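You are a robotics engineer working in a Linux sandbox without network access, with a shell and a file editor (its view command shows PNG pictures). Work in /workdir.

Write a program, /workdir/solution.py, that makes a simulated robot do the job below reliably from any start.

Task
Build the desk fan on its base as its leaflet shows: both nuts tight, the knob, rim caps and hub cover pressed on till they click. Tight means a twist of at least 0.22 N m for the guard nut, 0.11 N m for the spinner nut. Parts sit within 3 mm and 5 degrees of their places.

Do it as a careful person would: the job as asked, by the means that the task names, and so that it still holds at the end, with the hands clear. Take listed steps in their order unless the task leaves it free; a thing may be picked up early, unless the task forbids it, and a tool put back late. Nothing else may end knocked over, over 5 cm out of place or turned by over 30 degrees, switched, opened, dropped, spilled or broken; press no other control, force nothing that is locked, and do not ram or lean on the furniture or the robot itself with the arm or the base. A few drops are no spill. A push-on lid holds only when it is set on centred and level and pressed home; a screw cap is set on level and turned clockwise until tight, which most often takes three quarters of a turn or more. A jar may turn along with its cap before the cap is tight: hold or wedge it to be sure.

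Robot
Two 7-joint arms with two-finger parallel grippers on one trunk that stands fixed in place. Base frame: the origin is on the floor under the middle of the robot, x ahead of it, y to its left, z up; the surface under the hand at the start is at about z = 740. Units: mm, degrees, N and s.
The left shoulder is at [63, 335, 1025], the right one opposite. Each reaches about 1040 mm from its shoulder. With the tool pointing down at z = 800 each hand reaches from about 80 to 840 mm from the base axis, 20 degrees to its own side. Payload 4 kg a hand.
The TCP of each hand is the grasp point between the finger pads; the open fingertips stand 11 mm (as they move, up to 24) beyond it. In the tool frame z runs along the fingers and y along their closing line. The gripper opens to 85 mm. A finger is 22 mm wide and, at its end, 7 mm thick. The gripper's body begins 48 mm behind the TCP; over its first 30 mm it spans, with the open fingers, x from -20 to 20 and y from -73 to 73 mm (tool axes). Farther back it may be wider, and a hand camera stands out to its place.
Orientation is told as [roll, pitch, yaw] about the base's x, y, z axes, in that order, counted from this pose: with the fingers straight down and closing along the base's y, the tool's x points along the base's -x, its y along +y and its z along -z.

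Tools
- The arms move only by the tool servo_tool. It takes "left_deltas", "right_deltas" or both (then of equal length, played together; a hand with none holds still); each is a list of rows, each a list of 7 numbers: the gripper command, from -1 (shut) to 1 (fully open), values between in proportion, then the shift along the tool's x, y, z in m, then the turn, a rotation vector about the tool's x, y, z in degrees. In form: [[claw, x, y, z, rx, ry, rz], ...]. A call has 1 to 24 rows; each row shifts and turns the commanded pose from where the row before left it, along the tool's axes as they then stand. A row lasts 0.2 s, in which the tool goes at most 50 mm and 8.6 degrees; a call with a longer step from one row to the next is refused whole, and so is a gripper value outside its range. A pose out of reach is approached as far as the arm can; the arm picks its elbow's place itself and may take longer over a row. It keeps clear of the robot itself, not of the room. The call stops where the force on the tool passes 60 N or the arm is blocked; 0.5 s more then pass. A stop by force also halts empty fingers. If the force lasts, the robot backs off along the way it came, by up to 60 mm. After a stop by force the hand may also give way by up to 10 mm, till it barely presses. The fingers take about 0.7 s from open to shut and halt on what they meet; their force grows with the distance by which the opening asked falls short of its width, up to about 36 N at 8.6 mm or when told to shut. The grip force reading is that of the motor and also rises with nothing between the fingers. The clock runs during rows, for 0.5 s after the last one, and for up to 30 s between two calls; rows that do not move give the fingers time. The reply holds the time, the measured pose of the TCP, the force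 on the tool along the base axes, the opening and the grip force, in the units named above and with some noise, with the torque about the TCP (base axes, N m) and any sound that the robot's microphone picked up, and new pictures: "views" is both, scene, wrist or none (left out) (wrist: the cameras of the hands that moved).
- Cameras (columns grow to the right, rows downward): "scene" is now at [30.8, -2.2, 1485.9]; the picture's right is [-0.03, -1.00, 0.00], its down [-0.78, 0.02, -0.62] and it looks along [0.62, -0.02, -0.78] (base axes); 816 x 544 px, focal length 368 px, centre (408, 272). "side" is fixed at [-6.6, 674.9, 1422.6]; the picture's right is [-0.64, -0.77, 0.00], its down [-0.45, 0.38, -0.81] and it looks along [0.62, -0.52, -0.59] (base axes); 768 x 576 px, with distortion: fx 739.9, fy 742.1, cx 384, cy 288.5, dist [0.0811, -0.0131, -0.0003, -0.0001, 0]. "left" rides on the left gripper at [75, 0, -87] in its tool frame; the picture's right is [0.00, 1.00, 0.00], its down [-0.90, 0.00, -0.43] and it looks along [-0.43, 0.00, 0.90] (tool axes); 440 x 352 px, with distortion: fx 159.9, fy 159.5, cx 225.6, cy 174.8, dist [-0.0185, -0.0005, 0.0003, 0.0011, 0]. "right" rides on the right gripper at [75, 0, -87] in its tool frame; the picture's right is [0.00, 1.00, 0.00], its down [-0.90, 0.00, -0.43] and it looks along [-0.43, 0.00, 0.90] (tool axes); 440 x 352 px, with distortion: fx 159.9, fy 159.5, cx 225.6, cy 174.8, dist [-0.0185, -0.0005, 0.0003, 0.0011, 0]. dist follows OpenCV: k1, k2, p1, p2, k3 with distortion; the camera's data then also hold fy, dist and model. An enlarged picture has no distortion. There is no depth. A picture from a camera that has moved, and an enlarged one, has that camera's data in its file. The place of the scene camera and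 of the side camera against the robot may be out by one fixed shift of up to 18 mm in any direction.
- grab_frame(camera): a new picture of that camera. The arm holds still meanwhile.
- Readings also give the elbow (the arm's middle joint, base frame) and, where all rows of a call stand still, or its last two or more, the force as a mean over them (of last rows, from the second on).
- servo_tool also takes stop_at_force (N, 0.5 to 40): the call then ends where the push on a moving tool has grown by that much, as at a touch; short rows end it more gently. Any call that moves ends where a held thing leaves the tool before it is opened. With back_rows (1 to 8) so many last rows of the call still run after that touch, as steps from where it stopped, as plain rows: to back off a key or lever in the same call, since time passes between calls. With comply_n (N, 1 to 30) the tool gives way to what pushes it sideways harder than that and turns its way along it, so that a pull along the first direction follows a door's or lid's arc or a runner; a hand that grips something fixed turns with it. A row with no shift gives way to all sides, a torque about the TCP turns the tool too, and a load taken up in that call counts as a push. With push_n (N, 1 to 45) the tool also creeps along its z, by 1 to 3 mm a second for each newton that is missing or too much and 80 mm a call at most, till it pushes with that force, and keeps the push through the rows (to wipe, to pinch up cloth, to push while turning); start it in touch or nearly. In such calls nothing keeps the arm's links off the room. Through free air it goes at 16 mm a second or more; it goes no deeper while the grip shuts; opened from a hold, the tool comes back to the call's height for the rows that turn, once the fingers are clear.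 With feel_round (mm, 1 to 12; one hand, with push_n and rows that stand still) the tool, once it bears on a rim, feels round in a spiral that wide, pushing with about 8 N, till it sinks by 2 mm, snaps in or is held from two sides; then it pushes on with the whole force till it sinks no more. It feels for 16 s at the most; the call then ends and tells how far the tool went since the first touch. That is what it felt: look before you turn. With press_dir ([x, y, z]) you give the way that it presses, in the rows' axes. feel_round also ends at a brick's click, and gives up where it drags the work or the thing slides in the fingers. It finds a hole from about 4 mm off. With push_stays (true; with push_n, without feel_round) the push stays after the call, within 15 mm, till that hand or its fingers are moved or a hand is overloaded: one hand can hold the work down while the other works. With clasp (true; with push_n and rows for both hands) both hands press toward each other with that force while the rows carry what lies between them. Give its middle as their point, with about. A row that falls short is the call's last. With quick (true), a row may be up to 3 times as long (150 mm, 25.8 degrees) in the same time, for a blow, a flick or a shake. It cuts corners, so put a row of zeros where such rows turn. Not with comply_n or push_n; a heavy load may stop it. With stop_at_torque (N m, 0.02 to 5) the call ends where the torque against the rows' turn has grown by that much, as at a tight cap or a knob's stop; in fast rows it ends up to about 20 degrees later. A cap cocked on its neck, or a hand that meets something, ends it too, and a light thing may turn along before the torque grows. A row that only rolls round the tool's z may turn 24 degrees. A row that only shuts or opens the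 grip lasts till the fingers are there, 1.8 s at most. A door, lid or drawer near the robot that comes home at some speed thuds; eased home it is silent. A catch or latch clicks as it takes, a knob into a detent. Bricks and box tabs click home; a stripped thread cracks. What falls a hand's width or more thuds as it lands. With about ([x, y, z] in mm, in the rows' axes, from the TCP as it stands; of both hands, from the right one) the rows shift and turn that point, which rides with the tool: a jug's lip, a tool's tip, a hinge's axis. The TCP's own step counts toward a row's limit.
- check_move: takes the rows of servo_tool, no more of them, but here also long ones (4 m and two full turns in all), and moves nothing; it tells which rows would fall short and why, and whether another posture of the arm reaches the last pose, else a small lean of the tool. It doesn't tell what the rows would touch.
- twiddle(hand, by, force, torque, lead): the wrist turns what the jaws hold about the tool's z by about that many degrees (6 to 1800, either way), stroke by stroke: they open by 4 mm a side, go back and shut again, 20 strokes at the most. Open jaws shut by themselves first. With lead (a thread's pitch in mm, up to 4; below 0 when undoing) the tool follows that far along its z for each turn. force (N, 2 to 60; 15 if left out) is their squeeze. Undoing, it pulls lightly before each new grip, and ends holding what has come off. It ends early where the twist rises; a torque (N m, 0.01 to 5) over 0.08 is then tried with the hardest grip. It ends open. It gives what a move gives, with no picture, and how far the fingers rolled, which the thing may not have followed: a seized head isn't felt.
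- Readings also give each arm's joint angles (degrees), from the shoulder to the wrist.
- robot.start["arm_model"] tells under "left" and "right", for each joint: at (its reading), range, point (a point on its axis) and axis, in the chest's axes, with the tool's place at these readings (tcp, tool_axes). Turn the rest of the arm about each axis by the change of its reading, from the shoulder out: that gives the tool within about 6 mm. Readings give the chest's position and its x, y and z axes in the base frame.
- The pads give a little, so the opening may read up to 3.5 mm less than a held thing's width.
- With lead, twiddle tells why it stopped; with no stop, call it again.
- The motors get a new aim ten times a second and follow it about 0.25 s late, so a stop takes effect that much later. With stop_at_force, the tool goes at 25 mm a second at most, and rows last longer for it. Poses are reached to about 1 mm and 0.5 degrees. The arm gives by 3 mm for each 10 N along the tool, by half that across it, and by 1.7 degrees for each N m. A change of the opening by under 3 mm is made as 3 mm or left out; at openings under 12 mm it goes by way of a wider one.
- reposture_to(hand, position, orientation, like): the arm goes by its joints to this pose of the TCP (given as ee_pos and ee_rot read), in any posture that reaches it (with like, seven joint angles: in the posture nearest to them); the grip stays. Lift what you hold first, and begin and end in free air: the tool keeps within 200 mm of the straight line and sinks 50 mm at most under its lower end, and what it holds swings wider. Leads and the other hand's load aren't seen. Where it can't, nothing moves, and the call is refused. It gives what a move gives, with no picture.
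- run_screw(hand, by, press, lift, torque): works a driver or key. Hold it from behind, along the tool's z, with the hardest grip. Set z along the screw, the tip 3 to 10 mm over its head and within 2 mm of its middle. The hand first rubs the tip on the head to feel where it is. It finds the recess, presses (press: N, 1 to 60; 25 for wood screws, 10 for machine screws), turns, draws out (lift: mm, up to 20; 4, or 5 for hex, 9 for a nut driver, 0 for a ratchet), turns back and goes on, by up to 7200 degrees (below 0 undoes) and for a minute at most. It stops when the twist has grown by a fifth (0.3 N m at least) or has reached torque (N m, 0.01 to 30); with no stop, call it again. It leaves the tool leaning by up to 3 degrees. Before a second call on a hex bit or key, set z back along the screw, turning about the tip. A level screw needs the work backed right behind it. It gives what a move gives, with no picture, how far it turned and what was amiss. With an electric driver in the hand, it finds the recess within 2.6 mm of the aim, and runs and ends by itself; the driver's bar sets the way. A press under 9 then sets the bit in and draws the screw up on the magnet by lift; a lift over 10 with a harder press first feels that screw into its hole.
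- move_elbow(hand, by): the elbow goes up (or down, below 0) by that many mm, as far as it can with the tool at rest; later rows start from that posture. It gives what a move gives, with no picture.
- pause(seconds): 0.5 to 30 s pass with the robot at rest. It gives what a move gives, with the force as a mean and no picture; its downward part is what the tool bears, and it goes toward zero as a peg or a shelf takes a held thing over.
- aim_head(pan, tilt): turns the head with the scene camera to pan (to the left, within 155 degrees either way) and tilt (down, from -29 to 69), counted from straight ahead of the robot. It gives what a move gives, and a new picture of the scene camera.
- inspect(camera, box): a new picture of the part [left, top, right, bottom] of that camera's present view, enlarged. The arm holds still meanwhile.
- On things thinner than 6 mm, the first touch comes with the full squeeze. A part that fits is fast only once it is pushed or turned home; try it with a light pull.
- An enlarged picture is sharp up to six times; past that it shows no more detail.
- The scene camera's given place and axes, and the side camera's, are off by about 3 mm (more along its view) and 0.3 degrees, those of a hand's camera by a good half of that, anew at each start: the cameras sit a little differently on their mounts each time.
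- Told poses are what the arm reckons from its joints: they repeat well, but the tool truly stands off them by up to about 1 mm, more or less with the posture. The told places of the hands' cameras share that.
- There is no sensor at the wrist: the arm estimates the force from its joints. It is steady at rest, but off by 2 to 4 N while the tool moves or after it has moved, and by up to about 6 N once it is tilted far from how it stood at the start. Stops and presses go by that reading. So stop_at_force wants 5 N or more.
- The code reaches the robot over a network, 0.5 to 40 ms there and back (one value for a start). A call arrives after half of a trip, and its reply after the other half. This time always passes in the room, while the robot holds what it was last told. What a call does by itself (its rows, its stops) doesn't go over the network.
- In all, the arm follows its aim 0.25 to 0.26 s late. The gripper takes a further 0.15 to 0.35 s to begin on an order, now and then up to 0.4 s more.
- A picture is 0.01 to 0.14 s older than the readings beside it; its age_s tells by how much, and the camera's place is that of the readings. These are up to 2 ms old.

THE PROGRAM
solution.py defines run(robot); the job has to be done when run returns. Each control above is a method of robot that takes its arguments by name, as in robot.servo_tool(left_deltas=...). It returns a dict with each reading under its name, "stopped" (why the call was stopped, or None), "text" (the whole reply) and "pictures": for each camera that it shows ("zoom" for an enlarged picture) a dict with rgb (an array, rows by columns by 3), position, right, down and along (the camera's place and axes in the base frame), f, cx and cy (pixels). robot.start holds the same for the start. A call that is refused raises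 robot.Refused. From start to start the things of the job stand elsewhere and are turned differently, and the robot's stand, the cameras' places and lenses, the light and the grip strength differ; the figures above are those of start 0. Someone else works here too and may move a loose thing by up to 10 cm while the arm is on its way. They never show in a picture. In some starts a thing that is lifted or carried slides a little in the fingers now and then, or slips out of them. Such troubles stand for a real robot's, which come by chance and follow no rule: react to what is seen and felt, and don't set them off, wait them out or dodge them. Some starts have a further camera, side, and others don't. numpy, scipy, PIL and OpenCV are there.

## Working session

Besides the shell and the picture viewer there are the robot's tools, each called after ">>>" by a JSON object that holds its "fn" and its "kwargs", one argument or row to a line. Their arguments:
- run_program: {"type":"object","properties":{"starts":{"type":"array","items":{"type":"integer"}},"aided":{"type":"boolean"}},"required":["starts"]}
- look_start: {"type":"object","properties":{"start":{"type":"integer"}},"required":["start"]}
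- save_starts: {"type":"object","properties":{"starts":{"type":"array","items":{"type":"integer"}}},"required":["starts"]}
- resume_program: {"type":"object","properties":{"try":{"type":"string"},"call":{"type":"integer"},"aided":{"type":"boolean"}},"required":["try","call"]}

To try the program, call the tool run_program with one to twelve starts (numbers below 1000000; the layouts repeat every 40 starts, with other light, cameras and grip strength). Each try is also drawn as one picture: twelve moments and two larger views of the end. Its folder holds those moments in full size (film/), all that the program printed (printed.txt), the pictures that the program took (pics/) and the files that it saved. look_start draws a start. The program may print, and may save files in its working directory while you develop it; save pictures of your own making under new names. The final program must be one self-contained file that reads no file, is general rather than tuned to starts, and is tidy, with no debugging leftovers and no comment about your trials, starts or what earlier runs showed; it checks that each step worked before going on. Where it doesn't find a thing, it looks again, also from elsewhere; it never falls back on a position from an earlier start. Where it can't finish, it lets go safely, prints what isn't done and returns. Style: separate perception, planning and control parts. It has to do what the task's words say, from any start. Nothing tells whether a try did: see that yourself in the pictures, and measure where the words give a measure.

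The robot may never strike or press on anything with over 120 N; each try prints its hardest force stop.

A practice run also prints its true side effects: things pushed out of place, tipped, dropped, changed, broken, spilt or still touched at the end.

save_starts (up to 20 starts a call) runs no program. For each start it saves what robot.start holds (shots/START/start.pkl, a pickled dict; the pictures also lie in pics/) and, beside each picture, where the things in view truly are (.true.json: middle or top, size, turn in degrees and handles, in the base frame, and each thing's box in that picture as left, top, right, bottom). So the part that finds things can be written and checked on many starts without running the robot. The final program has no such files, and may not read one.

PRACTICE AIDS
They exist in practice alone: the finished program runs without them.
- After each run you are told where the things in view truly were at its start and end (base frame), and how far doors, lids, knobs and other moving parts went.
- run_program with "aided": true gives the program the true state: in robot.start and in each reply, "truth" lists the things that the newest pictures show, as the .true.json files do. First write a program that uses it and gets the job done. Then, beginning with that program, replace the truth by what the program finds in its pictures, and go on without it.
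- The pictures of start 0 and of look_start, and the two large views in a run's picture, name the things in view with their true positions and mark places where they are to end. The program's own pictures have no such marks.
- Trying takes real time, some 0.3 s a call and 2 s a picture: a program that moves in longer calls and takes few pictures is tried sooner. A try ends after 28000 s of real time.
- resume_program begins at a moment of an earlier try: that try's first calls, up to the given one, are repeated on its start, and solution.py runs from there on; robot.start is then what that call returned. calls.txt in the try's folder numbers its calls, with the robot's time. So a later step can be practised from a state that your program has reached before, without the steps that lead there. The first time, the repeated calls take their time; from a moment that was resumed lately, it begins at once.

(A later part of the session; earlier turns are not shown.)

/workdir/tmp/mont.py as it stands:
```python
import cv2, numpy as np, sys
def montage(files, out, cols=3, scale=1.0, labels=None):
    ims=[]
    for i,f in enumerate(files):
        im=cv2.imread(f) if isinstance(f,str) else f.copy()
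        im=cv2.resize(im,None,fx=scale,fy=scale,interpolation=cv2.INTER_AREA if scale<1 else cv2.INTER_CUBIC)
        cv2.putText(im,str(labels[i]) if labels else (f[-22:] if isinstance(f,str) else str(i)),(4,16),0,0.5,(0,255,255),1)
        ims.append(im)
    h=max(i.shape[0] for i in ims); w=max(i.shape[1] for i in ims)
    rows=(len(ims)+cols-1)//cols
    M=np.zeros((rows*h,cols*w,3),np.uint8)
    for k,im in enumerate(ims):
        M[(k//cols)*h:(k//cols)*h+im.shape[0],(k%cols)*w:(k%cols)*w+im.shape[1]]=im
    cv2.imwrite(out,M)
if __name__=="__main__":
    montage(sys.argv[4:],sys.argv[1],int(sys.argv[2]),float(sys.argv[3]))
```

```bash
cd /workdir && python3 tmp/mont.py tmp/m.png 2 1 runs/054_start18/o004_locate_base.jpg runs/054_start18/o005_locate_base.jpg runs/054_start18/o006_locate_base.jpg runs/054_start18/o007_locate_base.jpg; cat src/d_fit.py
```

```text
# ============================================================================
# Perception, fine: fitting a part's outline to the edges in pictures
# ============================================================================

BLUENESS = np.array([0, 0, 1, 1, -1, 0, 0])      # sign of blue minus red, by tone


def camera_pose(picture):
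    u, _, vt = np.linalg.svd(np.stack([picture[k] for k in ("right", "down", "along")], 1))
    return Pose(picture["position"], u @ vt)


class View:
    """An undistorted picture, its camera, and the robot's own parts that stand in it."""

    def __init__(self, picture, mount, gains, screens=()):
        self.picture, self.screens = picture, list(screens)
        self.told = camera_pose(picture)
        self.pose = self.told @ mount
        self.f = picture["f"]
        self.centre = np.array([picture["cx"], picture["cy"]]) - 0.5
        self.rgb = cv2.GaussianBlur(picture["rgb"].astype(np.float32), (0, 0), 0.8)
        self.rgb *= np.float32(gains)
        self.size = np.array(self.rgb.shape[1::-1])
        self.cues = np.dstack([self.rgb.mean(2), self.rgb[..., 2] - self.rgb[..., 0]])

    def project(self, points):
        local = (points - self.pose.p) @ self.pose.R
        return local[..., :2] / np.maximum(local[..., 2:], 1.0) * self.f + self.centre

    def rays(self, pixels):
        flat = (pixels - self.centre) / self.f
        return unit(np.c_[flat, np.ones(len(flat))] @ self.pose.R.T)

    def shows(self, pixels, margin=0):
        return ((pixels >= margin) & (pixels < self.size - 1 - margin)).all(-1)

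    def mm_per_pixel(self, point):
        return max((point - self.pose.p) @ self.pose.R[:, 2], 30.0) / self.f

    def sample(self, image, pixels):
        pixels = pixels.astype(np.float32)
        return cv2.remap(image, pixels[..., 0], pixels[..., 1], cv2.INTER_LINEAR,
                         borderMode=cv2.BORDER_REPLICATE)


class Model:
    """Parts that move as one, as (part, place in the model). Other parts may hide some of it:
    those near it, and those that may be on it and would move with it."""

    def __init__(self, members, near=(), maybe=()):
        self.members, self.near, self.maybe = list(members), list(near), list(maybe)

    @staticmethod
    def of(part, near=()):
        return Model([(part, Pose())], near)


def _visible_edges(view, solids, pose, screens, spacing):
    """Outline points that stand out in a view, their normals in it, and the sign of each step."""
    scale = view.mm_per_pixel(pose.p)
    eye = pose.inverse()(view.pose.p)
    points, outward = [], []
    for solid in solids:
        if solid.sharp:
            for p, along, out, rounding in solid.outline(eye, scale * spacing):
                across = unit(np.cross(along, p - eye))
                across *= np.where((across * out).sum(1) < 0, -1, 1)[:, None]
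                points.append(p + rounding * across)
                outward.append(across)
    points, outward = np.concatenate(points), np.concatenate(outward)
    pixels = view.project(pose(points))
    inside = view.shows(pixels, 3)
    points, outward, pixels = points[inside], outward[inside], pixels[inside]
    normals = unit(view.project(pose(points + 0.1 * outward)) - pixels)

    sides = np.r_[pixels - 1.5 * normals, pixels + max(1.5, 0.7 / scale) * normals]
    depths, tones = first_hit(view.pose.p, view.rays(sides), [(solids, pose)] + screens)
    inner_depth, outer_depth = depths.reshape(2, -1) - np.linalg.norm(points - eye, axis=1)
    inner, outer = tones.reshape(2, -1)
    seen = (np.abs(inner_depth) < 8) & (outer_depth > -2) & (inner != HAND) & (outer != HAND)
    stands_out = (outer_depth > 4) & ((inner != NAVY) | (outer != NAVY))
    keep = seen & ((inner != outer) | stands_out)
    return points[keep], normals[keep], np.sign(BLUENESS[outer] - BLUENESS[inner])[keep]


class Outline:
    """The edge points of a model that a view should show."""

    def __init__(self, view, model, pose, spacing=4.0):
        placed = [(part, pose @ local) for part, local in model.members + model.maybe] + model.near
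        pieces = []
        for index, (part, local) in enumerate(model.members):
            screens = [(other.cover, at) for k, (other, at) in enumerate(placed) if k != index]
            points, normals, sign = _visible_edges(
                view, part.solids, pose @ local, screens + view.screens, spacing)
            pieces.append((local(points), normals, sign))
        self.view = view
        self.points, self.normals, self.sign = map(np.concatenate, zip(*pieces))

    def steps(self, spots, width):
        """The steps in brightness and in blueness across each edge at these pixels."""
        across = width * self.normals[:, None]
        outer = self.view.sample(self.view.cues, spots + across)
        inner = self.view.sample(self.view.cues, spots - across)
        sign = self.sign[:, None]
        change = outer - inner
        step = np.where(sign != 0, sign * change[..., 1], 0.8 * np.abs(change[..., 0]))
        return step, (outer[..., 0] + inner[..., 0]) / 2 + 20

    def find(self, pose, reach):
        """Offsets to the nearest strong edges along the normals, and their strengths."""
        offsets = np.arange(-reach, reach + 0.01, 0.5)
        pixels = self.view.project(pose(self.points))
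        step, level = self.steps(pixels[:, None] + offsets[:, None] * self.normals[:, None], 1.2)
        contrast = step / level.mean(1, keepdims=True)
        best = (contrast * (1 - 0.4 * (offsets / reach) ** 2)).argmax(1)
        best = np.clip(best, 1, len(offsets) - 2)
        a, b, c = (contrast[np.arange(len(best)), best + k] for k in (-1, 0, 1))
        found = (b > 0.045) & (b >= a - 0.02) & (b >= c - 0.02)
        fraction = np.clip(0.5 * (a - c) / np.minimum(a - 2 * b + c, -1e-6), -1, 1)
        return offsets[best] + 0.5 * fraction, np.where(found, np.minimum(b / 0.2, 1), 0)

    def slopes(self, pose):
        """How each edge moves along its normal, in pixels, as its point moves in the room."""
        view = self.view
        local = (pose(self.points) - view.pose.p) @ view.pose.R
        flat = local[:, :2] / local[:, 2:]
        slope = np.c_[self.normals, -(self.normals * flat).sum(1)] * view.f / local[:, 2:]
        return slope @ view.pose.R.T

    def evidence(self, pose, reach):
        """Offsets and weights of the edges; a view counts as about 30 free points."""
        offsets, strength = self.find(pose, reach)
        weights = strength / (1 + (offsets / (0.4 * reach)) ** 2) ** 2
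        return offsets, weights * min(1.0, 30 / max(weights.sum(), 1e-6)) / 0.5 ** 2


def slide_to_fit(view, model, pose, reach, turns=(0.0,)):
    """The best of many level shifts of up to reach, and of the given turns, of a pose."""
    scale = view.mm_per_pixel(pose.p)
    pitch = max(min(2.5 * scale, 2.0), reach / 12)
    steps = pitch * np.arange(-12, 13)
    shifts = np.array([(x, y, 0) for x in steps for y in steps if np.hypot(x, y) <= reach + pitch])
    best_score, best = -1.0, pose
    for angle in turns:
        turned = Pose(pose.p, pose.R @ turn(UP * angle))
        outline = Outline(view, model, turned, spacing=8)
        if len(outline.points) >= 8:
            spots = view.project(turned(outline.points)[:, None] + shifts)
            step, level = outline.steps(spots, max(2.0, 0.7 * pitch / scale))
            scores = np.clip(step / level / 0.4, -0.5, 1).mean(0)
            if scores.max() > best_score:
                best_score, best = scores.max(), turned.shifted(shifts[scores.argmax()])
    return best


def fit_pose(views, model, pose, spread, slack=2.0):
    """Refines a pose; also gives the share of the outline that is found within slack pixels.

    spread: how far the pose may be off in x, y, z and about these axes.
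    """
    start, stiffness = pose, 1 / np.square(spread)
    for index, reach in enumerate(slack * np.array([3.5, 2.5, 2, 1.5, 1.25, 1.25])):
        if index % 2 == 0:
            outlines = [Outline(view, model, pose) for view in views]
            outlines = [outline for outline in outlines if len(outline.points) >= 8]
        if not outlines:
            return start, 0.0
        moved = np.r_[pose.p - start.p, rotvec_of(pose.R @ start.R.T)]
        matrix, vector = np.diag(stiffness), -stiffness * moved
        for outline in outlines:
            offsets, weights = outline.evidence(pose, reach)
            slope = outline.slopes(pose)
            rows = np.c_[slope, np.radians(np.cross(outline.points @ pose.R.T, slope))]
            matrix += rows.T @ (rows * weights[:, None])
            vector += rows.T @ (weights * offsets)
        pose = pose.nudged(np.linalg.solve(matrix, vector))
    offsets, strength = np.concatenate([o.find(pose, 2 * slack) for o in outlines], axis=1)
    return pose, float(((np.abs(offsets) < slack) & (strength > 0)).mean())


def fit_mount(views, model, pose, reaches=(9, 7, 5, 4, 3, 2.5, 2.5)):
    """How a hand's camera truly sits, from views of one upright thing from several sides."""
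    stiffness = 1 / np.square([50, 50, 0.1, 0.02, 0.02, 10, 1.5, 1.5, 2.0, 0.15, 0.15, 0.15])
    start, mount = pose, np.zeros(6)
    for reach in reaches:
        moved = np.r_[pose.p - start.p, rotvec_of(pose.R @ start.R.T), mount]
        matrix, vector = np.diag(stiffness), -stiffness * moved
        for view in views:
            view.pose = view.told @ Pose().nudged(mount)
            outline = Outline(view, model, pose)
            if not len(outline.points):
                continue
            offsets, weights = outline.evidence(pose, reach)
            slope, points = outline.slopes(pose), pose(outline.points)
            rows = np.c_[slope, np.radians(np.cross(points - pose.p, slope)), -slope @ view.told.R,
                         -np.radians(np.cross(points - view.pose.p, slope)) @ view.told.R]
            matrix += 0.1 * rows.T @ (rows * weights[:, None])
            vector += 0.1 * rows.T @ (weights * offsets)
        step = np.linalg.solve(matrix, vector)
        pose, mount = pose.nudged(step[:6]), mount + step[6:]
    return Pose().nudged(mount), pose
```

View /workdir/tmp/m.png

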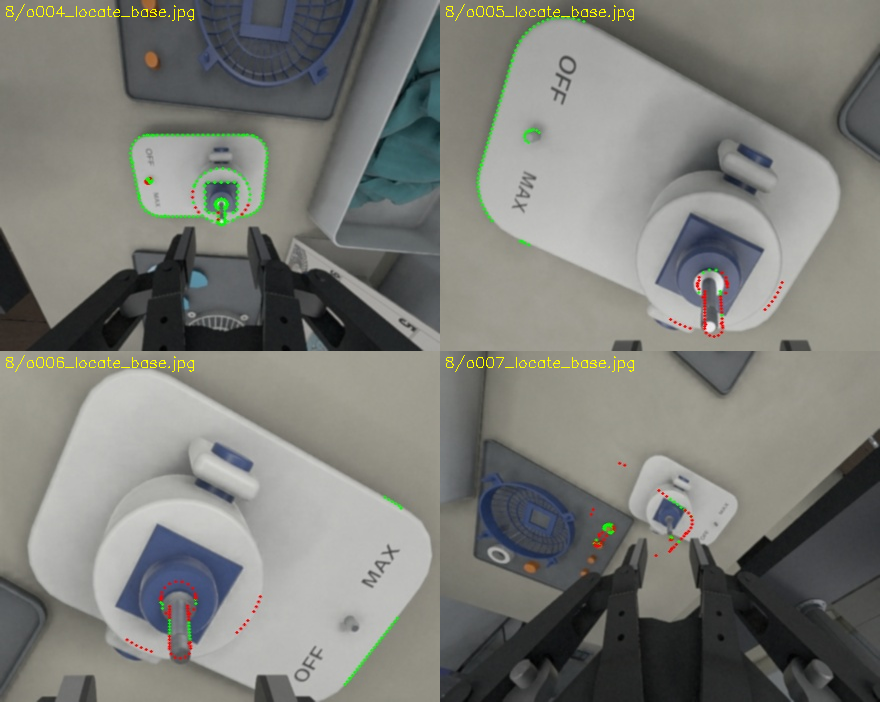

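```bash
cd /workdir && cat src/z_job.py
```

```text
# ============================================================================
# The job
# ============================================================================

ATTEMPTS = 8
TABLE_CORNERS = np.array([(x, y, TABLE_Z) for x in (250, 880) for y in (-620, 620)])
SPOTTING_ORDER = (REAR_GUARD, DOME, PROPELLER, HUB_COVER, GUARD_NUT, KNOB, SPINNER, RIM_CAP)
SEARCH_STATIONS = np.array([(420, 400), (660, 400), (660, 130), (420, 130),
                            (420, -130), (660, -130), (660, -400), (420, -400)])
PRESS_DEPTHS = range(8, 42, 3)
HARDEST_PRESS = 50.0
STEADYING_PUSH, TRAY_PUSH = 15.0, 45.0


class Job:

    def __init__(self, robot):
        self.link = Link(robot)
        self.arms = [Arm(self.link, side) for side in ("left", "right")]
        self.head = HeadCamera(self.link, "scene")
        self.world = World()
        self.steps, self.pan, self.surveyed = list(LEAFLET), 0, False
        self.clicks_before, self.presses = 0, 0

    def other(self, arm):
        return self.arms[arm is self.arms[0]]

    def nearest_arm(self, point):
        """The nearer arm, unless the point is too close under its shoulder."""
        return min(self.arms, key=lambda arm: (arm.reach.distance(point) < CRAMPED,
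                                               arm.reach.distance(point)))

    # ---- Looking round

    def overview(self):
        for arm in self.arms:
            arm.park()
        self.head.aim(self.pan, 53)
        picture = self.head.look(TABLE_CORNERS).picture
        self.head.gains = colour_gains(self.head.view(picture),
                                       plan_points(TABLE_Z)[70:290:4, 70:-70:4].reshape(-1, 3))
        return self.head.view(picture)

    def missing(self, part):
        """How many of a part are still to be fitted, but are not known to lie anywhere."""
        return sum(step.part is part for step in self.steps) - len(self.world.loose_ones(part))

    def pending(self):
        """The next part, as it would stand on its seat."""
        return [(step.part, self.world.seat(step, step.rest)) for step in self.steps[:1]]

    def fan_model(self):
        """The fan so far. Its next part hides some of it: in the fingers, or maybe on its seat."""
        world = self.world
        held = [(arm.held, arm.pose @ arm.grasp) for arm in self.arms if arm.held]
        maybe = [(part, world.fan.inverse() @ pose) for part, pose in self.pending() if not held]
        return Model(world.built, held, maybe)

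    def known(self):
        """What may hide a loose part, or be mistaken for one."""
        return self.world.parts() + [seated for seated in self.pending() if seated[0].radius < 30]

    def spot_loose(self, view):
        """Takes stock of the parts that are still to be fitted."""
        world = self.world
        spotter, world.loose = Spotter(view, world.table), []
        for part in SPOTTING_ORDER:
            mirages = [thing.pose.p for thing in world.mirages if thing.part.upright is part]
            spots = spotter.spot(part, self.known(), self.missing(part), mirages)
            world.loose += [Thing(part, spot) for spot in spots]

    def survey(self):
        view = self.overview()
        table = Table(view)
        if table.covers(self.world.table):
            self.world.table = table
        try:
            self.find_fan(self.head)
        except Trouble:
            self.watch_fan(self.nearest_arm(self.world.fan.p))
        self.spot_loose(view)

    def look_for(self, arm, part):
        """One more of a part in the view of a hand's camera: on the table, or on other things."""
        world, view = self.world, arm.camera.look()
        others = [thing.pose.p for thing in world.loose_ones(part)]
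        for relief in (None, world.relief()):
            for spot in Spotter(view, world.table, relief).spot(part, self.known(), 3, others):
                close = arm.camera.look(part.bounds(spot, 22))
                stance, pose, support = locate_loose(close, part, spot, world.parts())
                if support > ENOUGH:
                    return Thing(stance, pose)
        return None

    def search(self, part):
        """Looks for one more of a part with the hands' cameras: round the fan, then all over."""
        tour = [(self.world.fan.p, roll) for roll in (0, 110, -110)]
        for station, roll in tour + [(np.r_[spot, TABLE_Z], 0) for spot in SEARCH_STATIONS]:
            arm = self.nearest_arm(station)
            self.other(arm).park()
            arm.set_opening(85)
            arm.travel(arm.reach.over(station, TRAVEL_Z + 30, roll))
            thing = self.look_for(arm, part)
            if thing:
                return self.world.loose.append(thing)

    def find_fan(self, camera):
        """Measures the fan where it stood, else within a hand's breadth of there."""
        world = self.world
        for reach, turned in ((10, 4), (130, 40)):
            view = camera.look(world.fan_bounds(reach))
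            pose, support = locate(view, self.fan_model(), world.fan, reach, turns_of(BASE, turned))
            if support > ENOUGH:
                world.fan = pose
                return view
        raise Trouble("the fan is not in sight")

    def watch_fan(self, arm):
        self.other(arm).park()
        arm.travel(arm.reach.over(self.world.fan.p, TRAVEL_Z))
        return self.find_fan(arm.camera)

    # ---- Getting ready

    def find_base(self):
        """Finds the base from the head, then sets the head camera's place right by a hand's."""
        world, head = self.world, self.head
        view = self.overview()
        world.table = Table(view)
        for spot in Spotter(view, world.table).spot(BASE, [], 2):
            close = head.look(BASE.bounds(spot))
            world.fan, support = locate_base(close, spot)
            if support > ENOUGH:
                break
        else:
            self.pan = 15 if self.pan <= 0 else -15
            raise Trouble("the base is not in sight")
        from_head, _ = fit_pose([close], Model.of(BASE), world.fan, (30, 30, 30, 0.3, 0.3, 4))

        arm = self.nearest_arm(world.fan.p)
        arm.travel(arm.reach.over(world.fan.p, TRAVEL_Z, 90))
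        self.balance_colours(arm)
        seen = arm.camera.look(BASE.bounds(world.fan, 30))
        world.fan, support = locate(seen, Model.of(BASE), world.fan, 32, turns_of(BASE, 4))
        if support < ENOUGH:
            raise Trouble("the base is not where the head camera saw it")
        head.mount = head.mount.shifted((world.fan.p - from_head.p) @ close.told.R)
        view = head.view(view.picture)
        world.table = Table(view)
        self.spot_loose(view)
        self.surveyed = True

    def balance_colours(self, arm):
        bare = plan_points(TABLE_Z)[grown(self.world.table.bare, -20)]
        near = np.linalg.norm(bare - arm.pose.p, axis=1) < 550
        arm.camera.gains = colour_gains(arm.camera.look(), bare[near][::4])

    def draw_base_near(self):
        """Carries the base just clear of the table to where both hands can work on it."""
        world = self.world
        shift = plan_base_shift(world, [arm.reach for arm in self.arms])
        if not shift.any():
            return
        arm, base = self.nearest_arm(world.fan.p), Thing(BASE, world.fan)
        goal = world.fan.p + shift
        self.take(arm, base)
        arm.play(arm.rows_to(arm.aim.shifted(UP * 9), 3))    # stretched out, the arm sags under it
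        arm.move(arm.aim.shifted(goal - base.pose.p), 10)
        arm.feel(arm.aim.shifted(-UP * 10), step=2)
        world.fan = Pose.level(goal, base.pose.yaw)
        arm.let_go(BASE)
        arm.rise(step=GENTLY)

    def calibrate(self, arm):
        """Finds how a hand's camera sits, from views of the base from both sides."""
        world, views, places = self.world, [], []
        self.other(arm).park()
        for roll, back in ((90, 0), (-90, 0), (-90, 45)):
            arm.travel(arm.reach.over(world.fan.p, 945, roll) @ Pose((back, 0, 0)))
            if not views:
                self.balance_colours(arm)
            views.append(self.find_fan(arm.camera))
            views.append(arm.camera.look(world.fan(
                [heading(a) * 45 + UP * z for a in range(0, 360, 30) for z in (100, 150)])))
            places.append(world.fan.p)
        if np.ptp(places, axis=0).max() > 16:
            raise Trouble("the base has moved between two pictures")
        arm.camera.mount, world.fan = fit_mount(views, Model.of(BASE), world.fan)

    # ---- Taking a part

    def look_down(self, arm, thing, grip, height):
        """Hovers over a grip and measures the thing there, and the stance that it has."""
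        part = thing.part
        arm.set_opening(part.width + FINGER_ROOM)
        arm.travel(arm.reach.above(grip, height))
        view = arm.camera.look(part.bounds(thing.pose, 22))
        if part is BASE:
            pose, support = locate(view, Model.of(part), thing.pose, 18, turns_of(part, 4))
        else:
            part, pose, support = locate_loose(view, part, thing.pose, self.world.parts(but=thing))
        if support < ENOUGH:
            self.world.mirages.append(thing)
            raise Trouble(f"the {part.name} is not where it was")
        thing.part, thing.pose = part, pose

    def line_up(self, arm, thing, offset):
        """Brings the open hand over a thing, and gives the tool pose that takes it."""
        self.look_down(arm, thing, plan_grip(self.world, arm.reach, thing, offset), TRAVEL_Z)
        for last in (False, False, True):
            part, pose = thing.part, thing.pose
            grip = plan_grip(self.world, arm.reach, thing, offset)
            self.look_down(arm, thing, grip, max(HOVER_Z, pose.p[2] + part.height + 48))
            period = 360 if part.fallen and not last else part.period
            turned = wrap(thing.pose.yaw - pose.yaw, period) if period else 0.0
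            if thing.part is part and abs(turned) < 20:
                return Pose.level(thing.pose.p, turned) @ grip.shifted(-pose.p)
        raise Trouble(f"it is not clear how the {thing.part.name} lies")

    def take(self, arm, thing, offset=0.0):
        """Closes the fingers on a thing where it stands."""
        grip, part = self.line_up(arm, thing, offset), thing.part
        arm.move(arm.reach.above(grip, arm.aim.p[2]))
        low_enough = grip.p[2] + part.spare
        if arm.lower(grip, (TOUCH, TOUCH + 3), low_enough):
            arm.move(arm.aim.shifted(UP * 1.0))
        if arm.pose.p[2] > low_enough + 1.5:
            self.world.misses.append(grip)
            raise Trouble(f"the fingers met something on their way to the {part.name}")
        arm.grip(0)
        if not arm.holds(part):
            self.world.misses.append(grip)
            arm.let_go(part)
            raise Trouble(f"the fingers did not get the {part.name}")
        arm.held, arm.grasp = part, expected_grasp(arm.pose, thing)

    def set_down(self, arm):
        """Sets what a hand holds on a clear spot of the table, and lets go."""
        arm.rise(step=GENTLY)
        tool, thing = plan_setting_down(self.world, arm.reach, arm.held, arm.grasp, arm.pose.p)
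        arm.travel(tool.shifted(UP * 40))
        arm.lower(tool.shifted(-UP * 6), (TOUCH, TOUCH + 3), tool.p[2] + 10)
        arm.let_go(arm.held)
        self.world.loose.append(thing)
        arm.move(arm.aim.shifted(UP * 45), GENTLY)
        return thing

    def bear_on(self, helper, tool, force):
        """One hand holds something down with its shut fingers."""
        helper.set_opening(0)
        helper.travel(tool.shifted(UP * 30))
        helper.lower(tool.shifted(-UP * 4), (6, 9), tool.p[2] + 14, step=2)
        if not -4 < helper.pose.p[2] - tool.p[2] < 16:
            raise Trouble("what is to be held down is not felt")
        helper.bear_down(force)

    def fetch(self, arm, thing, step):
        """Lifts a loose part. One that has fallen over or may lie askew is first stood level."""
        world, helper = self.world, self.other(arm)
        for _ in range(6):
            helper.park()
            wedged, offset = world.is_wedged(thing), plan_offset(world, arm.reach, step)
            if wedged:
                grip = plan_grip(world, arm.reach, thing, offset)
                arm.park()
                self.bear_on(helper, plan_tray_hold(world, helper.reach, thing, grip), TRAY_PUSH)
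            self.take(arm, thing, offset)
            if wedged:
                arm.pull_free()
            world.loose.remove(thing)
            self.clicks_before, self.presses = self.link.clicks, 0
            arm.rise(max(HOVER_Z, arm.aim.p[2] + 60), GENTLY)
            helper.park()
            if world.stands_level(thing):
                return
            thing = self.set_down(arm)
        raise Trouble(f"the {step.part.name} does not stand level")

    # ---- Fitting a part

    def check_grasp(self, arm):
        """Measures how the held part sits in the fingers; tells whether it is seen there."""
        expected = arm.pose @ arm.grasp
        view = arm.camera.look(arm.held.bounds(expected, 14))
        pose, support = locate_held(view, arm.held, expected, self.world.fan_parts())
        if support > ENOUGH:
            arm.grasp = arm.pose.inverse() @ pose
        return support > ENOUGH

    def check_seat(self, arm, step):
        """Measures the fan from close by a step's seat."""
        world = self.world
        view = arm.camera.look(step.part.bounds(world.seat(step, step.rest - 12), 40))
        pose, support = locate(view, self.fan_model(), world.fan, 5, spread=SLIDING)
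        if support > ENOUGH:
            world.fan = pose
        else:
            self.find_fan(arm.camera)

    def insert(self, arm, step, tool_at):
        """Feels the held part down from over its seat; tells whether it has entered."""
        def foot():
            return (arm.pose @ arm.grasp).p[2] - TABLE_Z

        def lower(forces):
            goal = arm.aim.shifted(UP * (tool_at(step.rest - 3).p[2] - arm.aim.p[2]))
            arm.lower(goal, forces, tool_at(step.rest + 1.8).p[2], step=2.5)

        lower((6, 9))
        if foot() > step.sunk and step.part.radius < 30:
            self.check_grasp(arm)
        if step.sunk < foot() < step.mouth + 3:
            arm.feel_round()
            lower((6,))
        return arm.holds(step.part) and (foot() < step.sunk or arm.is_caught())

    def put_on(self, arm, step):
        """Lowers the held part onto its seat and lets it go there."""
        world, part = self.world, step.part
        turned, _ = plan_placing(world, arm.reach, part, arm.grasp, world.seat(step, step.rest))

        def tool_at(height):
            return world.seat(step, height) @ turned @ arm.grasp.inverse()

        for _ in range(2):
            arm.travel(plan_lookout(arm.reach, part, arm.grasp, tool_at(step.rest), arm.aim.p))
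            self.find_fan(arm.camera)
            if part.radius < 30:
                arm.travel(tool_at(step.mouth + 22))
            if not self.check_grasp(arm):
                raise Trouble(f"the {part.name} is not seen in the fingers")
            if part.radius < 30:
                self.check_seat(arm, step)
            arm.travel(tool_at(step.mouth + 6))
            if self.insert(arm, step, tool_at):
                arm.let_go(part)
                arm.rise(TABLE_Z + step.mouth + part.height + 45, GENTLY)
                return
            arm.rise(step=GENTLY)
        raise Trouble(f"the {part.name} does not go onto its seat")

    def on_seat(self, arm, step):
        """The pose of a step's part if it is on its seat. A guard askew there counts as loose."""
        world, part = self.world, step.part
        if step.clicks and self.clicked():
            return world.seat(step, step.home)
        yaw, seat = yaw_and_tilt(arm.aim)[0], world.seat(step, step.rest).p
        if part.radius > 30:
            arm.travel(arm.reach.over(seat, TRAVEL_Z, yaw=yaw))
            view = self.find_fan(arm.camera)
        else:
            arm.travel(arm.reach.over(seat, seat[2] + part.height + 65, yaw=yaw))
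            self.find_fan(arm.camera)
            self.check_seat(arm, step)
            view = arm.camera.look(part.bounds(world.seat(step, step.rest), 20))
        low, high = (world.seat(step, height) for height in
                     (step.home, step.sunk if step.clicks else step.rest))
        pose, support = locate_seated(view, part, low, high, world.fan_parts())
        if (support > SURELY and np.linalg.norm((pose.p - low.p)[:2]) < 3 and pose.tilt < 2.5
                and low.p[2] - 3 < pose.p[2] < high.p[2] + 3):
            return pose
        if support > ENOUGH and part.period:
            world.loose = [thing for thing in world.loose if thing.part is not part]
            world.loose.append(Thing(part, pose))
        return None

    def press(self, arm, step):
        """Presses on a part with shut fingers, harder and harder till it clicks."""
        world = self.world
        top = world.seat(step, step.rest).p + UP * (step.part.height + fingertip(0))
        highest = top[2] + step.sunk - step.rest + 1
        arm.set_opening(0)
        arm.travel(tool_pose(top + UP * 12, yaw_and_tilt(arm.aim)[0]))
        arm.lower(arm.aim.shifted(-UP * 18), (6, 9), top[2] + 3, step=2)
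        touch, clicks = arm.pose, self.link.clicks
        if not top[2] - 4 < touch.p[2] < highest:
            raise Trouble(f"the {step.part.name} is not felt on its seat")
        way = plan_press_way(world, arm.reach, step)
        for depth in PRESS_DEPTHS:
            stopped = arm.play(arm.rows_to(touch.shifted(way * depth), 2.5) + arm.still(2))
            if stopped or self.link.clicks > clicks or arm.push > HARDEST_PRESS:
                break
        arm.play(arm.rows_to(touch.shifted(UP * 2), 4))
        arm.rise(top[2] + 30, GENTLY)

    def steady(self, helper):
        """One hand bears down on the base's plate, so that it does not turn with a nut."""
        self.watch_fan(helper)
        self.bear_on(helper, plan_steadying(self.world, helper.reach), STEADYING_PUSH)

    def screw(self, arm, step, nut):
        """Runs a nut down its thread in long strokes, then tightens it."""
        part = step.part
        tool = tool_pose(nut.p + UP * (part.tips + fingertip(part.width)), arm.stroke_yaw())
        arm.set_opening(part.width + FINGER_ROOM)
        arm.move(Pose(arm.aim.p, tool.R))
        arm.move(Pose([*tool.p[:2], arm.aim.p[2]], tool.R))
        arm.lower(tool, (TOUCH, TOUCH + 3), tool.p[2] + 2)
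        if arm.pose.p[2] > tool.p[2] + 2:
            raise Trouble(f"the fingers do not get round the {part.name}")
        to_go = min(nut.p[2] - TABLE_Z, step.rest) - step.home
        for stroke in range(int(max(to_go - 0.3, 0) / STROKE_FEED)):
            arm.stroke(part.width, STROKE_FEED + (stroke == 0))
        stops = 0
        for _ in range(5):
            if stops < 2:
                stops += arm.twiddle(90 if stops else 540, step.torque)
        arm.let_go(part)
        arm.rise(arm.aim.p[2] + 45, GENTLY)
        if stops < 2:
            raise Trouble(f"the {part.name} does not come tight")

    def clicked(self):
        return self.link.clicks > self.clicks_before

    def press_home(self, arm, step):
        """Makes sure of a push fit: it clicks, or else stays put under the hardest press twice."""
        if not self.clicked():
            self.press(arm, step)
            self.presses += 1
        if not self.clicked() and self.presses < 2:
            raise Trouble(f"the {step.part.name} does not click")

    def loose_part(self, part, again):
        world = self.world
        if again and self.missing(part):
            self.search(part)
        if not world.loose_ones(part):
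            raise Trouble(f"no {part.name} is in sight")
        return min(world.loose_ones(part), key=lambda t: np.linalg.norm(t.pose.p - world.fan.p))

    def fit(self, step, again):
        """One step of the leaflet. Once tried before, its part may be on its seat already."""
        world, part = self.world, step.part
        arm, pose = self.nearest_arm(world.seat(step, 0).p), None
        if again:
            view = self.watch_fan(arm)
            world.fan, _ = locate_turned(view, self.fan_model(), world.fan)
            pose = self.on_seat(arm, step)
        if pose is None:
            thing = self.loose_part(part, again)
            arm = self.nearest_arm(thing.pose.p)
            self.fetch(arm, thing, step)
            self.put_on(arm, step)
        if step.clicks:
            self.press_home(arm, step)
        if step.torque:
            self.steady(self.other(arm))
        pose = self.on_seat(arm, step)
        if pose and step.torque:
            self.screw(arm, step, pose)
            pose = self.on_seat(arm, step)
            arm.park()
            if pose and pose.p[2] > TABLE_Z + step.home + 3:
                raise Trouble(f"the {part.name} is stuck above its seat")
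        if pose is None:
            raise Trouble(f"the {part.name} is not on its seat")
        seat = Pose.level(np.r_[pose.p[:2], TABLE_Z + step.home], pose.yaw)
        world.built.append((part, world.fan.inverse() @ seat))

    # ---- The whole

    def release(self, arm):
        """Opens the fingers, unless they hold a part that can be put down elsewhere."""
        if arm.held is BASE:
            if arm.is_gripping:
                arm.feel(arm.aim.shifted(-UP * 10), step=2)
            base = arm.pose @ arm.grasp
            self.world.fan = Pose.level([*base.p[:2], TABLE_Z], base.yaw)
        elif arm.held and arm.is_gripping:
            return
        arm.held = None
        if arm.is_gripping:
            arm.set_opening(arm.opening + FINGER_ROOM)
        arm.play(arm.still())

    def free_hands(self):
        """Puts down what the hands hold, and takes them clear of everything."""
        for arm in sorted(self.arms, key=lambda arm: arm.lean):
            self.release(arm)
            arm.rise(step=GENTLY)
            if not arm.held:
                arm.park()
        for arm in self.arms:
            if arm.held:
                self.set_down(arm)
                arm.park()

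    def persist(self, action):
        """Tries something several times, with a new look round after each trouble."""
        for attempt in range(ATTEMPTS):
            try:
                if attempt:
                    self.free_hands()
                    if self.surveyed:
                        self.survey()
                return action(attempt > 0)
            except Trouble as trouble:
                print(f"Trouble: {trouble}.")
        raise Trouble("giving up")

    def build(self):
        self.persist(lambda again: self.find_base())
        self.persist(lambda again: self.draw_base_near())
        for arm in reversed(self.arms):
            self.persist(lambda again: self.calibrate(arm))
        while self.steps:
            self.clicks_before, self.presses = self.link.clicks, 0
            self.persist(lambda again: self.fit(self.steps[0], again))
            print(f"Fitted the {self.steps.pop(0).part.name}.")


def run(robot):
    job = Job(robot)
    try:
        job.build()
    except Trouble:
        print("Not done: " + ", ".join(step.part.name for step in job.steps) + ".")
    for _ in range(3):
        try:
            return job.free_hands()
        except Trouble as trouble:
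            print(f"Trouble in taking the hands clear: {trouble}.")
```

```bash
cd /workdir && cat src/e_survey.py src/f_measure.py
```

```text
# ============================================================================
# Perception, coarse: a plan of the table, and spotting parts on it by their tones
# ============================================================================

FLOOR_Z, TABLE_Z, TRAY_Z, RIM_Z, CLUTTER_Z = 0.0, 740.0, 744.0, 751.0, 1010.0
TABLE_TINT = np.array([1.02, 1.0, 0.905])
CELL = 2.0
PLAN = np.dstack(np.meshgrid(np.arange(160, 1060, CELL), np.arange(-700, 700, CELL), indexing="ij"))


def plan_points(z):
    return np.dstack([PLAN, np.broadcast_to(z, PLAN.shape[:2])])


def plan_cells(points):
    cells = np.round((np.asarray(points)[..., :2] - PLAN[0, 0]) / CELL).astype(int)
    cells = np.clip(cells, 0, np.array(PLAN.shape[:2]) - 1)
    return cells[..., 0], cells[..., 1]


def grown(mask, by):
    """A mask of the plan, wider by so many mm all round; narrower if below 0."""
    if by < 0:
        return ~grown(~mask, -by)
    return cv2.distanceTransform(np.uint8(~mask), cv2.DIST_L2, 5) * CELL <= by


def spanned(mask):
    """A mask of the plan with all that lies between its cells."""
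    filled = np.uint8(mask)
    if mask.any():
        cv2.fillConvexPoly(filled, cv2.convexHull(cv2.findNonZero(filled)), 1)
    return filled > 0


def ramp(values, zero, one):
    return np.clip((values - zero) / (one - zero), 0, 1)


def colour_gains(view, points):
    """Gains that take a camera's colour cast out, from points that are mostly bare table."""
    pixels = view.project(points)
    pixels = np.round(pixels[view.shows(pixels)]).astype(int)
    if len(pixels) < 100:
        return np.ones(3)
    colours = view.picture["rgb"][pixels[:, 1], pixels[:, 0]].astype(float)
    order = np.argsort(colours.sum(1))
    table = np.median(colours[order[len(order) // 2:len(order) * 4 // 5]], axis=0) + 1
    return TABLE_TINT * table.mean() / table


def colours_at(view, points):
    """Log brightness, blueness and greenness at a grid of points, and which of them show."""
    pixels = view.project(points)
    red, green, blue = np.moveaxis(np.log(view.sample(view.rgb, pixels) + 6), 2, 0)
    return (red + green + blue) / 3, blue - red, green - (red + blue) / 2, view.shows(pixels)


def level_cut(view, z):
    """The picture laid out on the level z."""
    return colours_at(view, plan_points(z))


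def hue(tone, blue, green):
    """How well colours suit a tone, whatever their brightness."""
    if tone == ORANGE:
        return ramp(blue, -0.35, -0.65)
    if tone == WHITE:
        return ramp(np.abs(blue), 0.4, 0.25)
    greenness = ramp(green, 0.04, -0.03) if tone == NAVY else ramp(green, -0.01, 0.05)
    return ramp(blue, 0.15, 0.4) * greenness


def bare_top(light, blue, shown):
    """The largest even, table-coloured stretch."""
    smooth = cv2.GaussianBlur(light, (0, 0), 0.8)
    even = cv2.morphologyEx(smooth, cv2.MORPH_GRADIENT, np.ones((3, 3), np.uint8)) < 0.07
    tinted = np.abs(cv2.GaussianBlur(blue, (0, 0), 2) + 0.12) < 0.09
    labels, count = ndimage.label(grown(even & tinted & shown, -4))
    if not count:
        return shown
    return grown(labels == np.bincount(labels[labels > 0]).argmax(), 6)


def daylight(light, bare):
    """The brightness that the bare table has, or would have, in each cell."""
    weight = np.float32(bare) + 1e-4
    small = [cv2.GaussianBlur(cv2.resize(m, None, fx=0.1, fy=0.1, interpolation=cv2.INTER_AREA),
                              (0, 0), 4) for m in (light * weight, weight)]
    return cv2.resize(small[0] / small[1], light.shape[::-1])


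def _oblong(light, centre, size, angle):
    """The cells of a dark oblong, with its rough sides drawn in onto clear edges."""
    best_score, best = -np.inf, None
    rulers = [np.arange(-side / 2 - 10, side / 2 + 10) for side in size]
    for yaw in angle + np.arange(-4, 4.1, 0.5):
        axes = np.array([heading(yaw)[:2], heading(yaw + 90)[:2]])
        spots = (centre + np.dstack(np.meshgrid(*rulers, indexing="ij")) @ axes - PLAN[0, 0]) / CELL
        patch = cv2.remap(light, np.float32(spots[..., 1]), np.float32(spots[..., 0]),
                          cv2.INTER_LINEAR, borderMode=cv2.BORDER_REPLICATE)
        score, low, high = 0.0, [], []
        for ruler, lines in zip(rulers, (patch, patch.T)):
            rise = np.clip(lines[4:] - lines[:-4], -0.3, 0.3)[:, 30:-30].mean(1)
            rise *= 1 - 0.02 * np.clip(np.abs(ruler[2:-2]) - ruler[-40], 0, None)
            low.append(ruler[2:52][rise[:50].argmin()])
            high.append(ruler[-52:-2][rise[-50:].argmax()])
            score += rise[-50:].max() - rise[:50].min()
        if score > best_score:
            best_score, best = score, (axes, low, high)
    axes, low, high = best
    local = (PLAN - centre) @ axes.T
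    return ((local >= low) & (local <= high)).all(2)


class Table:
    """A plan of the table from an overview: bare top, trays, and the area where parts may lie.

    Between that area and the robot there is free air; on its other sides anything may stand.
    """

    def __init__(self, view):
        light, blue, _, shown = level_cut(view, TABLE_Z)
        self.bare = bare_top(light, blue, shown)
        self.floor = np.full(light.shape, TABLE_Z)
        trays = self._trays(view, daylight(light, self.bare))
        self.floor[grown(trays, 1)] = RIM_Z
        self.floor[grown(trays, -5)] = TRAY_Z
        self.trays = trays
        closed = grown(grown(np.pad(self.bare | spanned(trays), 50), 90), -88)[50:-50, 50:-50]
        self.area = ndimage.binary_fill_holes(closed)
        self.floor[~self.area] = CLUTTER_Z
        in_front = (np.cumsum(self.area, axis=0) == 0) & self.area.any(0)
        self.floor[in_front & (np.abs(PLAN[..., 1]) < 480)] = FLOOR_Z

    @staticmethod
    def _trays(view, daylight_level):
        """Dark grey oblongs, taken where both their foot and their rim are dark in the picture."""
        (foot, blue, _, shown), rim = level_cut(view, TABLE_Z), level_cut(view, RIM_Z)[0]
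        light = np.maximum(foot, rim) - daylight_level
        dark = shown & (light < -0.25) & (blue > -0.06) & (blue < 0.3)
        labels, count = ndimage.label(grown(grown(dark, -8), 8))
        trays = np.zeros(dark.shape, bool)
        for label in range(1, count + 1):
            spots = np.float32(PLAN[labels == label])
            if len(spots) * CELL ** 2 > 15000:
                centre, size, angle = cv2.minAreaRect(spots)
                if 200 < min(size) and max(size) < 450:
                    trays |= _oblong(light, np.array(centre), size, angle)
        return trays

    def covers(self, other):
        """Whether this plan misses nothing of another, so that it can take its place."""
        return (self.trays.sum() > 0.93 * other.trays.sum()
                and self.area.sum() > 0.93 * other.area.sum())

    def height(self, points):
        return self.floor[plan_cells(points)]

    def ground(self, point):
        """The height at which a thing stands here."""
        return TRAY_Z if self.trays[plan_cells(point)] else TABLE_Z

    def on_edge(self, part, point):
        """Whether a part here may lie across a tray's rim."""
        under = self.trays[plan_cells(point + [heading(a) * (part.radius - 8) * 0.9
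                                               for a in range(0, 360, 20)])]
        return bool(under.any() and not under.all())


class Spotter:
    """Spots parts in one view of the table, by rings of their tones.

    With a relief (the heights of known things, by cell) it spots them on top of those things.
    """

    def __init__(self, view, table, relief=None):
        self.view, self.table, self.cuts = view, table, {}
        self.relief = np.zeros(PLAN.shape[:2]) if relief is None else relief
        light, blue, _, shown = level_cut(view, TABLE_Z)
        self.daylight = daylight(light, bare_top(light, blue, shown & table.area))

    def tone(self, tone, z):
        """How surely the picture shows this tone at the height z over each cell."""
        if z not in self.cuts:
            self.cuts[z] = level_cut(self.view, np.maximum(self.relief, TRAY_Z) + z)
        light, blue, green, shown = self.cuts[z]
        light, suits = light - self.daylight, shown * hue(tone, blue, green)
        if tone == WHITE:
            return suits * ramp(light, -0.05, 0.15) \
                * np.maximum(ramp(blue, -0.11, -0.07), ramp(light, 0.12, 0.25))
        return suits * ramp(light, -0.75, -0.5) if tone == AZURE else suits

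    def scores(self, part):
        score = np.float32(self.table.area & (PLAN[..., 0] < 900))
        for tone, z, inner, outer, worst, best in part.marks:
            steps = CELL * np.arange(-(outer // CELL), outer // CELL + 1)
            distance = np.hypot(*np.meshgrid(steps, steps))
            ring = np.float32((distance >= inner) & (distance <= outer))
            share = cv2.filter2D(np.float32(self.tone(tone, z)), -1, ring / ring.sum())
            score = score * ramp(share, worst, best) * (1 + 0.1 * np.sign(best - worst) * share)
        return score

    def _is_new(self, part, point, known):
        """Whether no known thing hides a part at a point, or is what shows there in its tone."""
        eye, top = self.view.pose.p, point + UP * part.marks[0][1]
        sights = unit(np.r_[[top], top + _ring(1, 1)[0] * min(0.6 * part.radius, 12)] - eye)
        depths, _ = first_hit(eye, sights, [(p.cover, at) for p, at in known] + self.view.screens)
        _, tones = first_hit(eye, sights, [(p.solids, at) for p, at in known])
        clear_for = np.linalg.norm(top - eye) if point[2] > RIM_Z else np.inf
        mistaken = tones[0] == part.tone or (tones == part.tone).mean() > 0.3
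        return depths[0] >= clear_for and not mistaken

    def spot(self, part, known, count, ruled_out=()):
        """Up to count places where the part seems to stand, best first, beside the known things."""
        score, found = self.scores(part), []
        for point in ruled_out:
            score[np.linalg.norm(PLAN - point[:2], axis=2) < 14] = 0
        for _ in range(count + 12):
            cell = np.unravel_index(score.argmax(), score.shape)
            if score[cell] < 0.3 or len(found) == count:
                break
            point = np.r_[PLAN[cell], max(self.table.ground(PLAN[cell]), self.relief[cell])]
            if self._is_new(part, point, known):
                found.append(Pose(point))
            score[np.linalg.norm(PLAN - PLAN[cell], axis=2) < min(1.8 * part.radius, 60)] = 0
        return found


# ============================================================================
# Perception, measuring: where a part stands, how it is held, how it is seated
# ============================================================================

LEVEL = (4, 4, 0.05, 0.02, 0.02, 4)
SLIDING = (4, 4, 0.05, 0.02, 0.02, 0.02)
SINKING = (0.05, 0.05, 4, 0.02, 0.02, 0.02)
UPRIGHT = (4, 4, 4, 0.02, 0.02, 0.02)
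FREE = (4, 4, 4, 5, 5, 4)
ENOUGH = 0.48                                    # of an outline, to take a part as found
SURELY = 0.6                                     # of it, to take a part as fitted
CLEARLY = 0.08                                   # more of it, to prefer a less likely pose
SOCKET_DARK = 0.2


def turns_of(part, within):
    """The turns to try for a part whose yaw is known within so many degrees."""
    within = min(within, part.period / 2)
    return np.linspace(-within, within, 2 * int(np.ceil(within / 4)) + 1)


def locate(view, model, pose, reach, turns=(0.0,), spread=LEVEL):
    """A level model within reach of a pose, and the share of its outline that is found."""
    pose = slide_to_fit(view, model, pose, reach, turns)
    if reach > 12:
        pose = slide_to_fit(view, model, pose, reach / 5, (-2, 0, 2) if len(turns) > 1 else turns)
    return fit_pose([view], model, pose, spread)


def locate_base(view, pose):
    """The bare base, turned any way, near a spot."""
    model = Model.of(BASE)
    pose = slide_to_fit(view, model, pose, 8, range(0, 360, 5))
    return max((locate(view, model, Pose.level(pose.p, pose.yaw + turned), 8, turns_of(BASE, 8))
                for turned in (0, 180)), key=lambda fit: fit[1])


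def locate_turned(view, model, pose):
    """A model that may have turned any way about its own upright axis."""
    def score(yaw):
        turned = Pose.level(pose.p, yaw)
        outline = Outline(view, model, turned, spacing=8)
        if not len(outline.points):
            return 0.0
        offsets, strength = outline.find(turned, 5)
        return (strength * (np.abs(offsets) < 4)).mean()

    yaw = max(pose.yaw + np.arange(0, 360, 3), key=score)
    unturned, support = fit_pose([view], model, pose, LEVEL)
    return max((unturned, support + CLEARLY),
               *(locate(view, model, Pose.level(pose.p, yaw + quarter), 3, (-2, -1, 0, 1, 2))
                 for quarter in range(0, 360, 90)), key=lambda fit: fit[1])


def hue_share(view, part, pose):
    """How much of the ring by which a part is spotted has the part's hue."""
    tone, z, inner, outer, _, _ = part.marks[0]
    ring = _ring(1, 0.1)[0] * (inner + outer) / 2 + UP * z
    _, blue, green, _ = colours_at(view, pose(ring)[None])
    return float(hue(tone, blue, green).mean())


def socket_darkness(view, plug, end):
    """How much darker a plug's end face is inside its socket's edge than outside, as a log.

    It is taken at both ends of the face's level diameter, which a slanting view leaves whole.
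    """
    arcs = np.array([[heading(side + a) for a in range(-18, 19, 6)] for side in (90, -90)])
    inner, outer = (view.sample(view.cues, view.project(end(arcs * radius)))[..., 0]
                    for radius in (plug.socket - 1.5, plug.socket + 1.5))
    return float(np.log((outer + 6) / (inner + 6)).mean(1).min())


def locate_leaning(view, model, pose, radius):
    """A small round part near a level pose that leans on something with one side."""
    fits = []
    for angle, direction in itertools.product((12, 24), range(0, 360, 45)):
        foot = pose.p + UP * radius * np.sin(np.radians(angle))
        start = slide_to_fit(view, model, Pose(foot, turn(heading(direction) * angle)), 10)
        fits.append(fit_pose([view], model, start, (4, 4, 1, 5, 5, 0.02)))
    return max(fits, key=lambda fit: fit[1])


def locate_loose(view, part, pose, near):
    """A part near a pose on its ground: the part in the stance that it has, its pose, its support.

    A lying plug keeps the way round that it had, unless one of its ends is in plain sight.
    """
    plug = part.upright
    model = Model.of(plug, near)
    standing, support = locate(view, model, pose, 18, turns_of(plug, 45))
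    lying, lying_support = pose, 0.0
    if plug.socket:
        lying, lying_support = locate(view, Model.of(plug.lying, near), pose, 18, range(-90, 90, 6))
    if max(support, lying_support) < SURELY and plug.radius < 30 and pose.tilt < 1:
        leaning, leaning_support = locate_leaning(view, model, standing, plug.radius)
        if leaning_support > SURELY + CLEARLY:
            standing, support = leaning, leaning_support
    if lying_support < support + CLEARLY:
        top = standing @ Pose(UP * plug.height)
        inverted = plug.socket and socket_darkness(view, plug, top) > SOCKET_DARK
        return plug.inverted if inverted else plug, standing, support
    for way in (lying, lying @ Pose(R=turn(UP * 180))):
        end = way @ Pose((plug.height / 2, 0, plug.radius), turn([0, 90, 0]))
        if unit(view.pose.p - end.p) @ end.R[:, 2] > 0.25:
            is_open = any(socket_darkness(view, plug, end @ Pose(UP * out)) > SOCKET_DARK
                          for out in (-1.25, -0.5, 0.25))
            return plug.lying, way @ Pose(R=turn(UP * (0 if is_open else 180))), lying_support
    return plug.lying, lying, lying_support


def locate_held(view, part, pose, near):
    """A part in the fingers. It counts as slid along them only where that shows clearly."""
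    model = Model.of(part, near)
    firm, support = locate(view, model, pose, 8, turns_of(part, 8))
    slid, slid_support = fit_pose([view], model, firm, FREE if part.period else UPRIGHT)
    moved = np.abs(part.bounds(slid, 0) - part.bounds(firm, 0))[:, 2].max()
    gain = slid_support - support - (CLEARLY if part.period else 0)
    if moved > 2.1 and moved * (1 + 8 * gain) > 2.4:
        return slid, slid_support
    return firm, support


def locate_seated(view, part, low, high, near):
    """A part on its seat, between two poses.

    A round part's outline is like those of the parts under it, so its hue has to show as well.
    """
    model = Model.of(part, near)
    if part.period:
        pose, _ = locate(view, model, low, 5, turns_of(part, 6))
        return fit_pose([view], model, pose, FREE)
    starts = [low.shifted(UP * dz) for dz in np.arange(0, high.p[2] - low.p[2] + 1.5, 1.5)]
    pose, _ = max((fit_pose([view], model, start, SINKING) for start in starts),
                  key=lambda fit: fit[1])
    pose, support = max((fit_pose([view], model, pose, SLIDING, slack) for slack in (2.0, 3.5)),
                        key=lambda fit: fit[1])
    return pose, min(support, hue_share(view, part, pose))
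```

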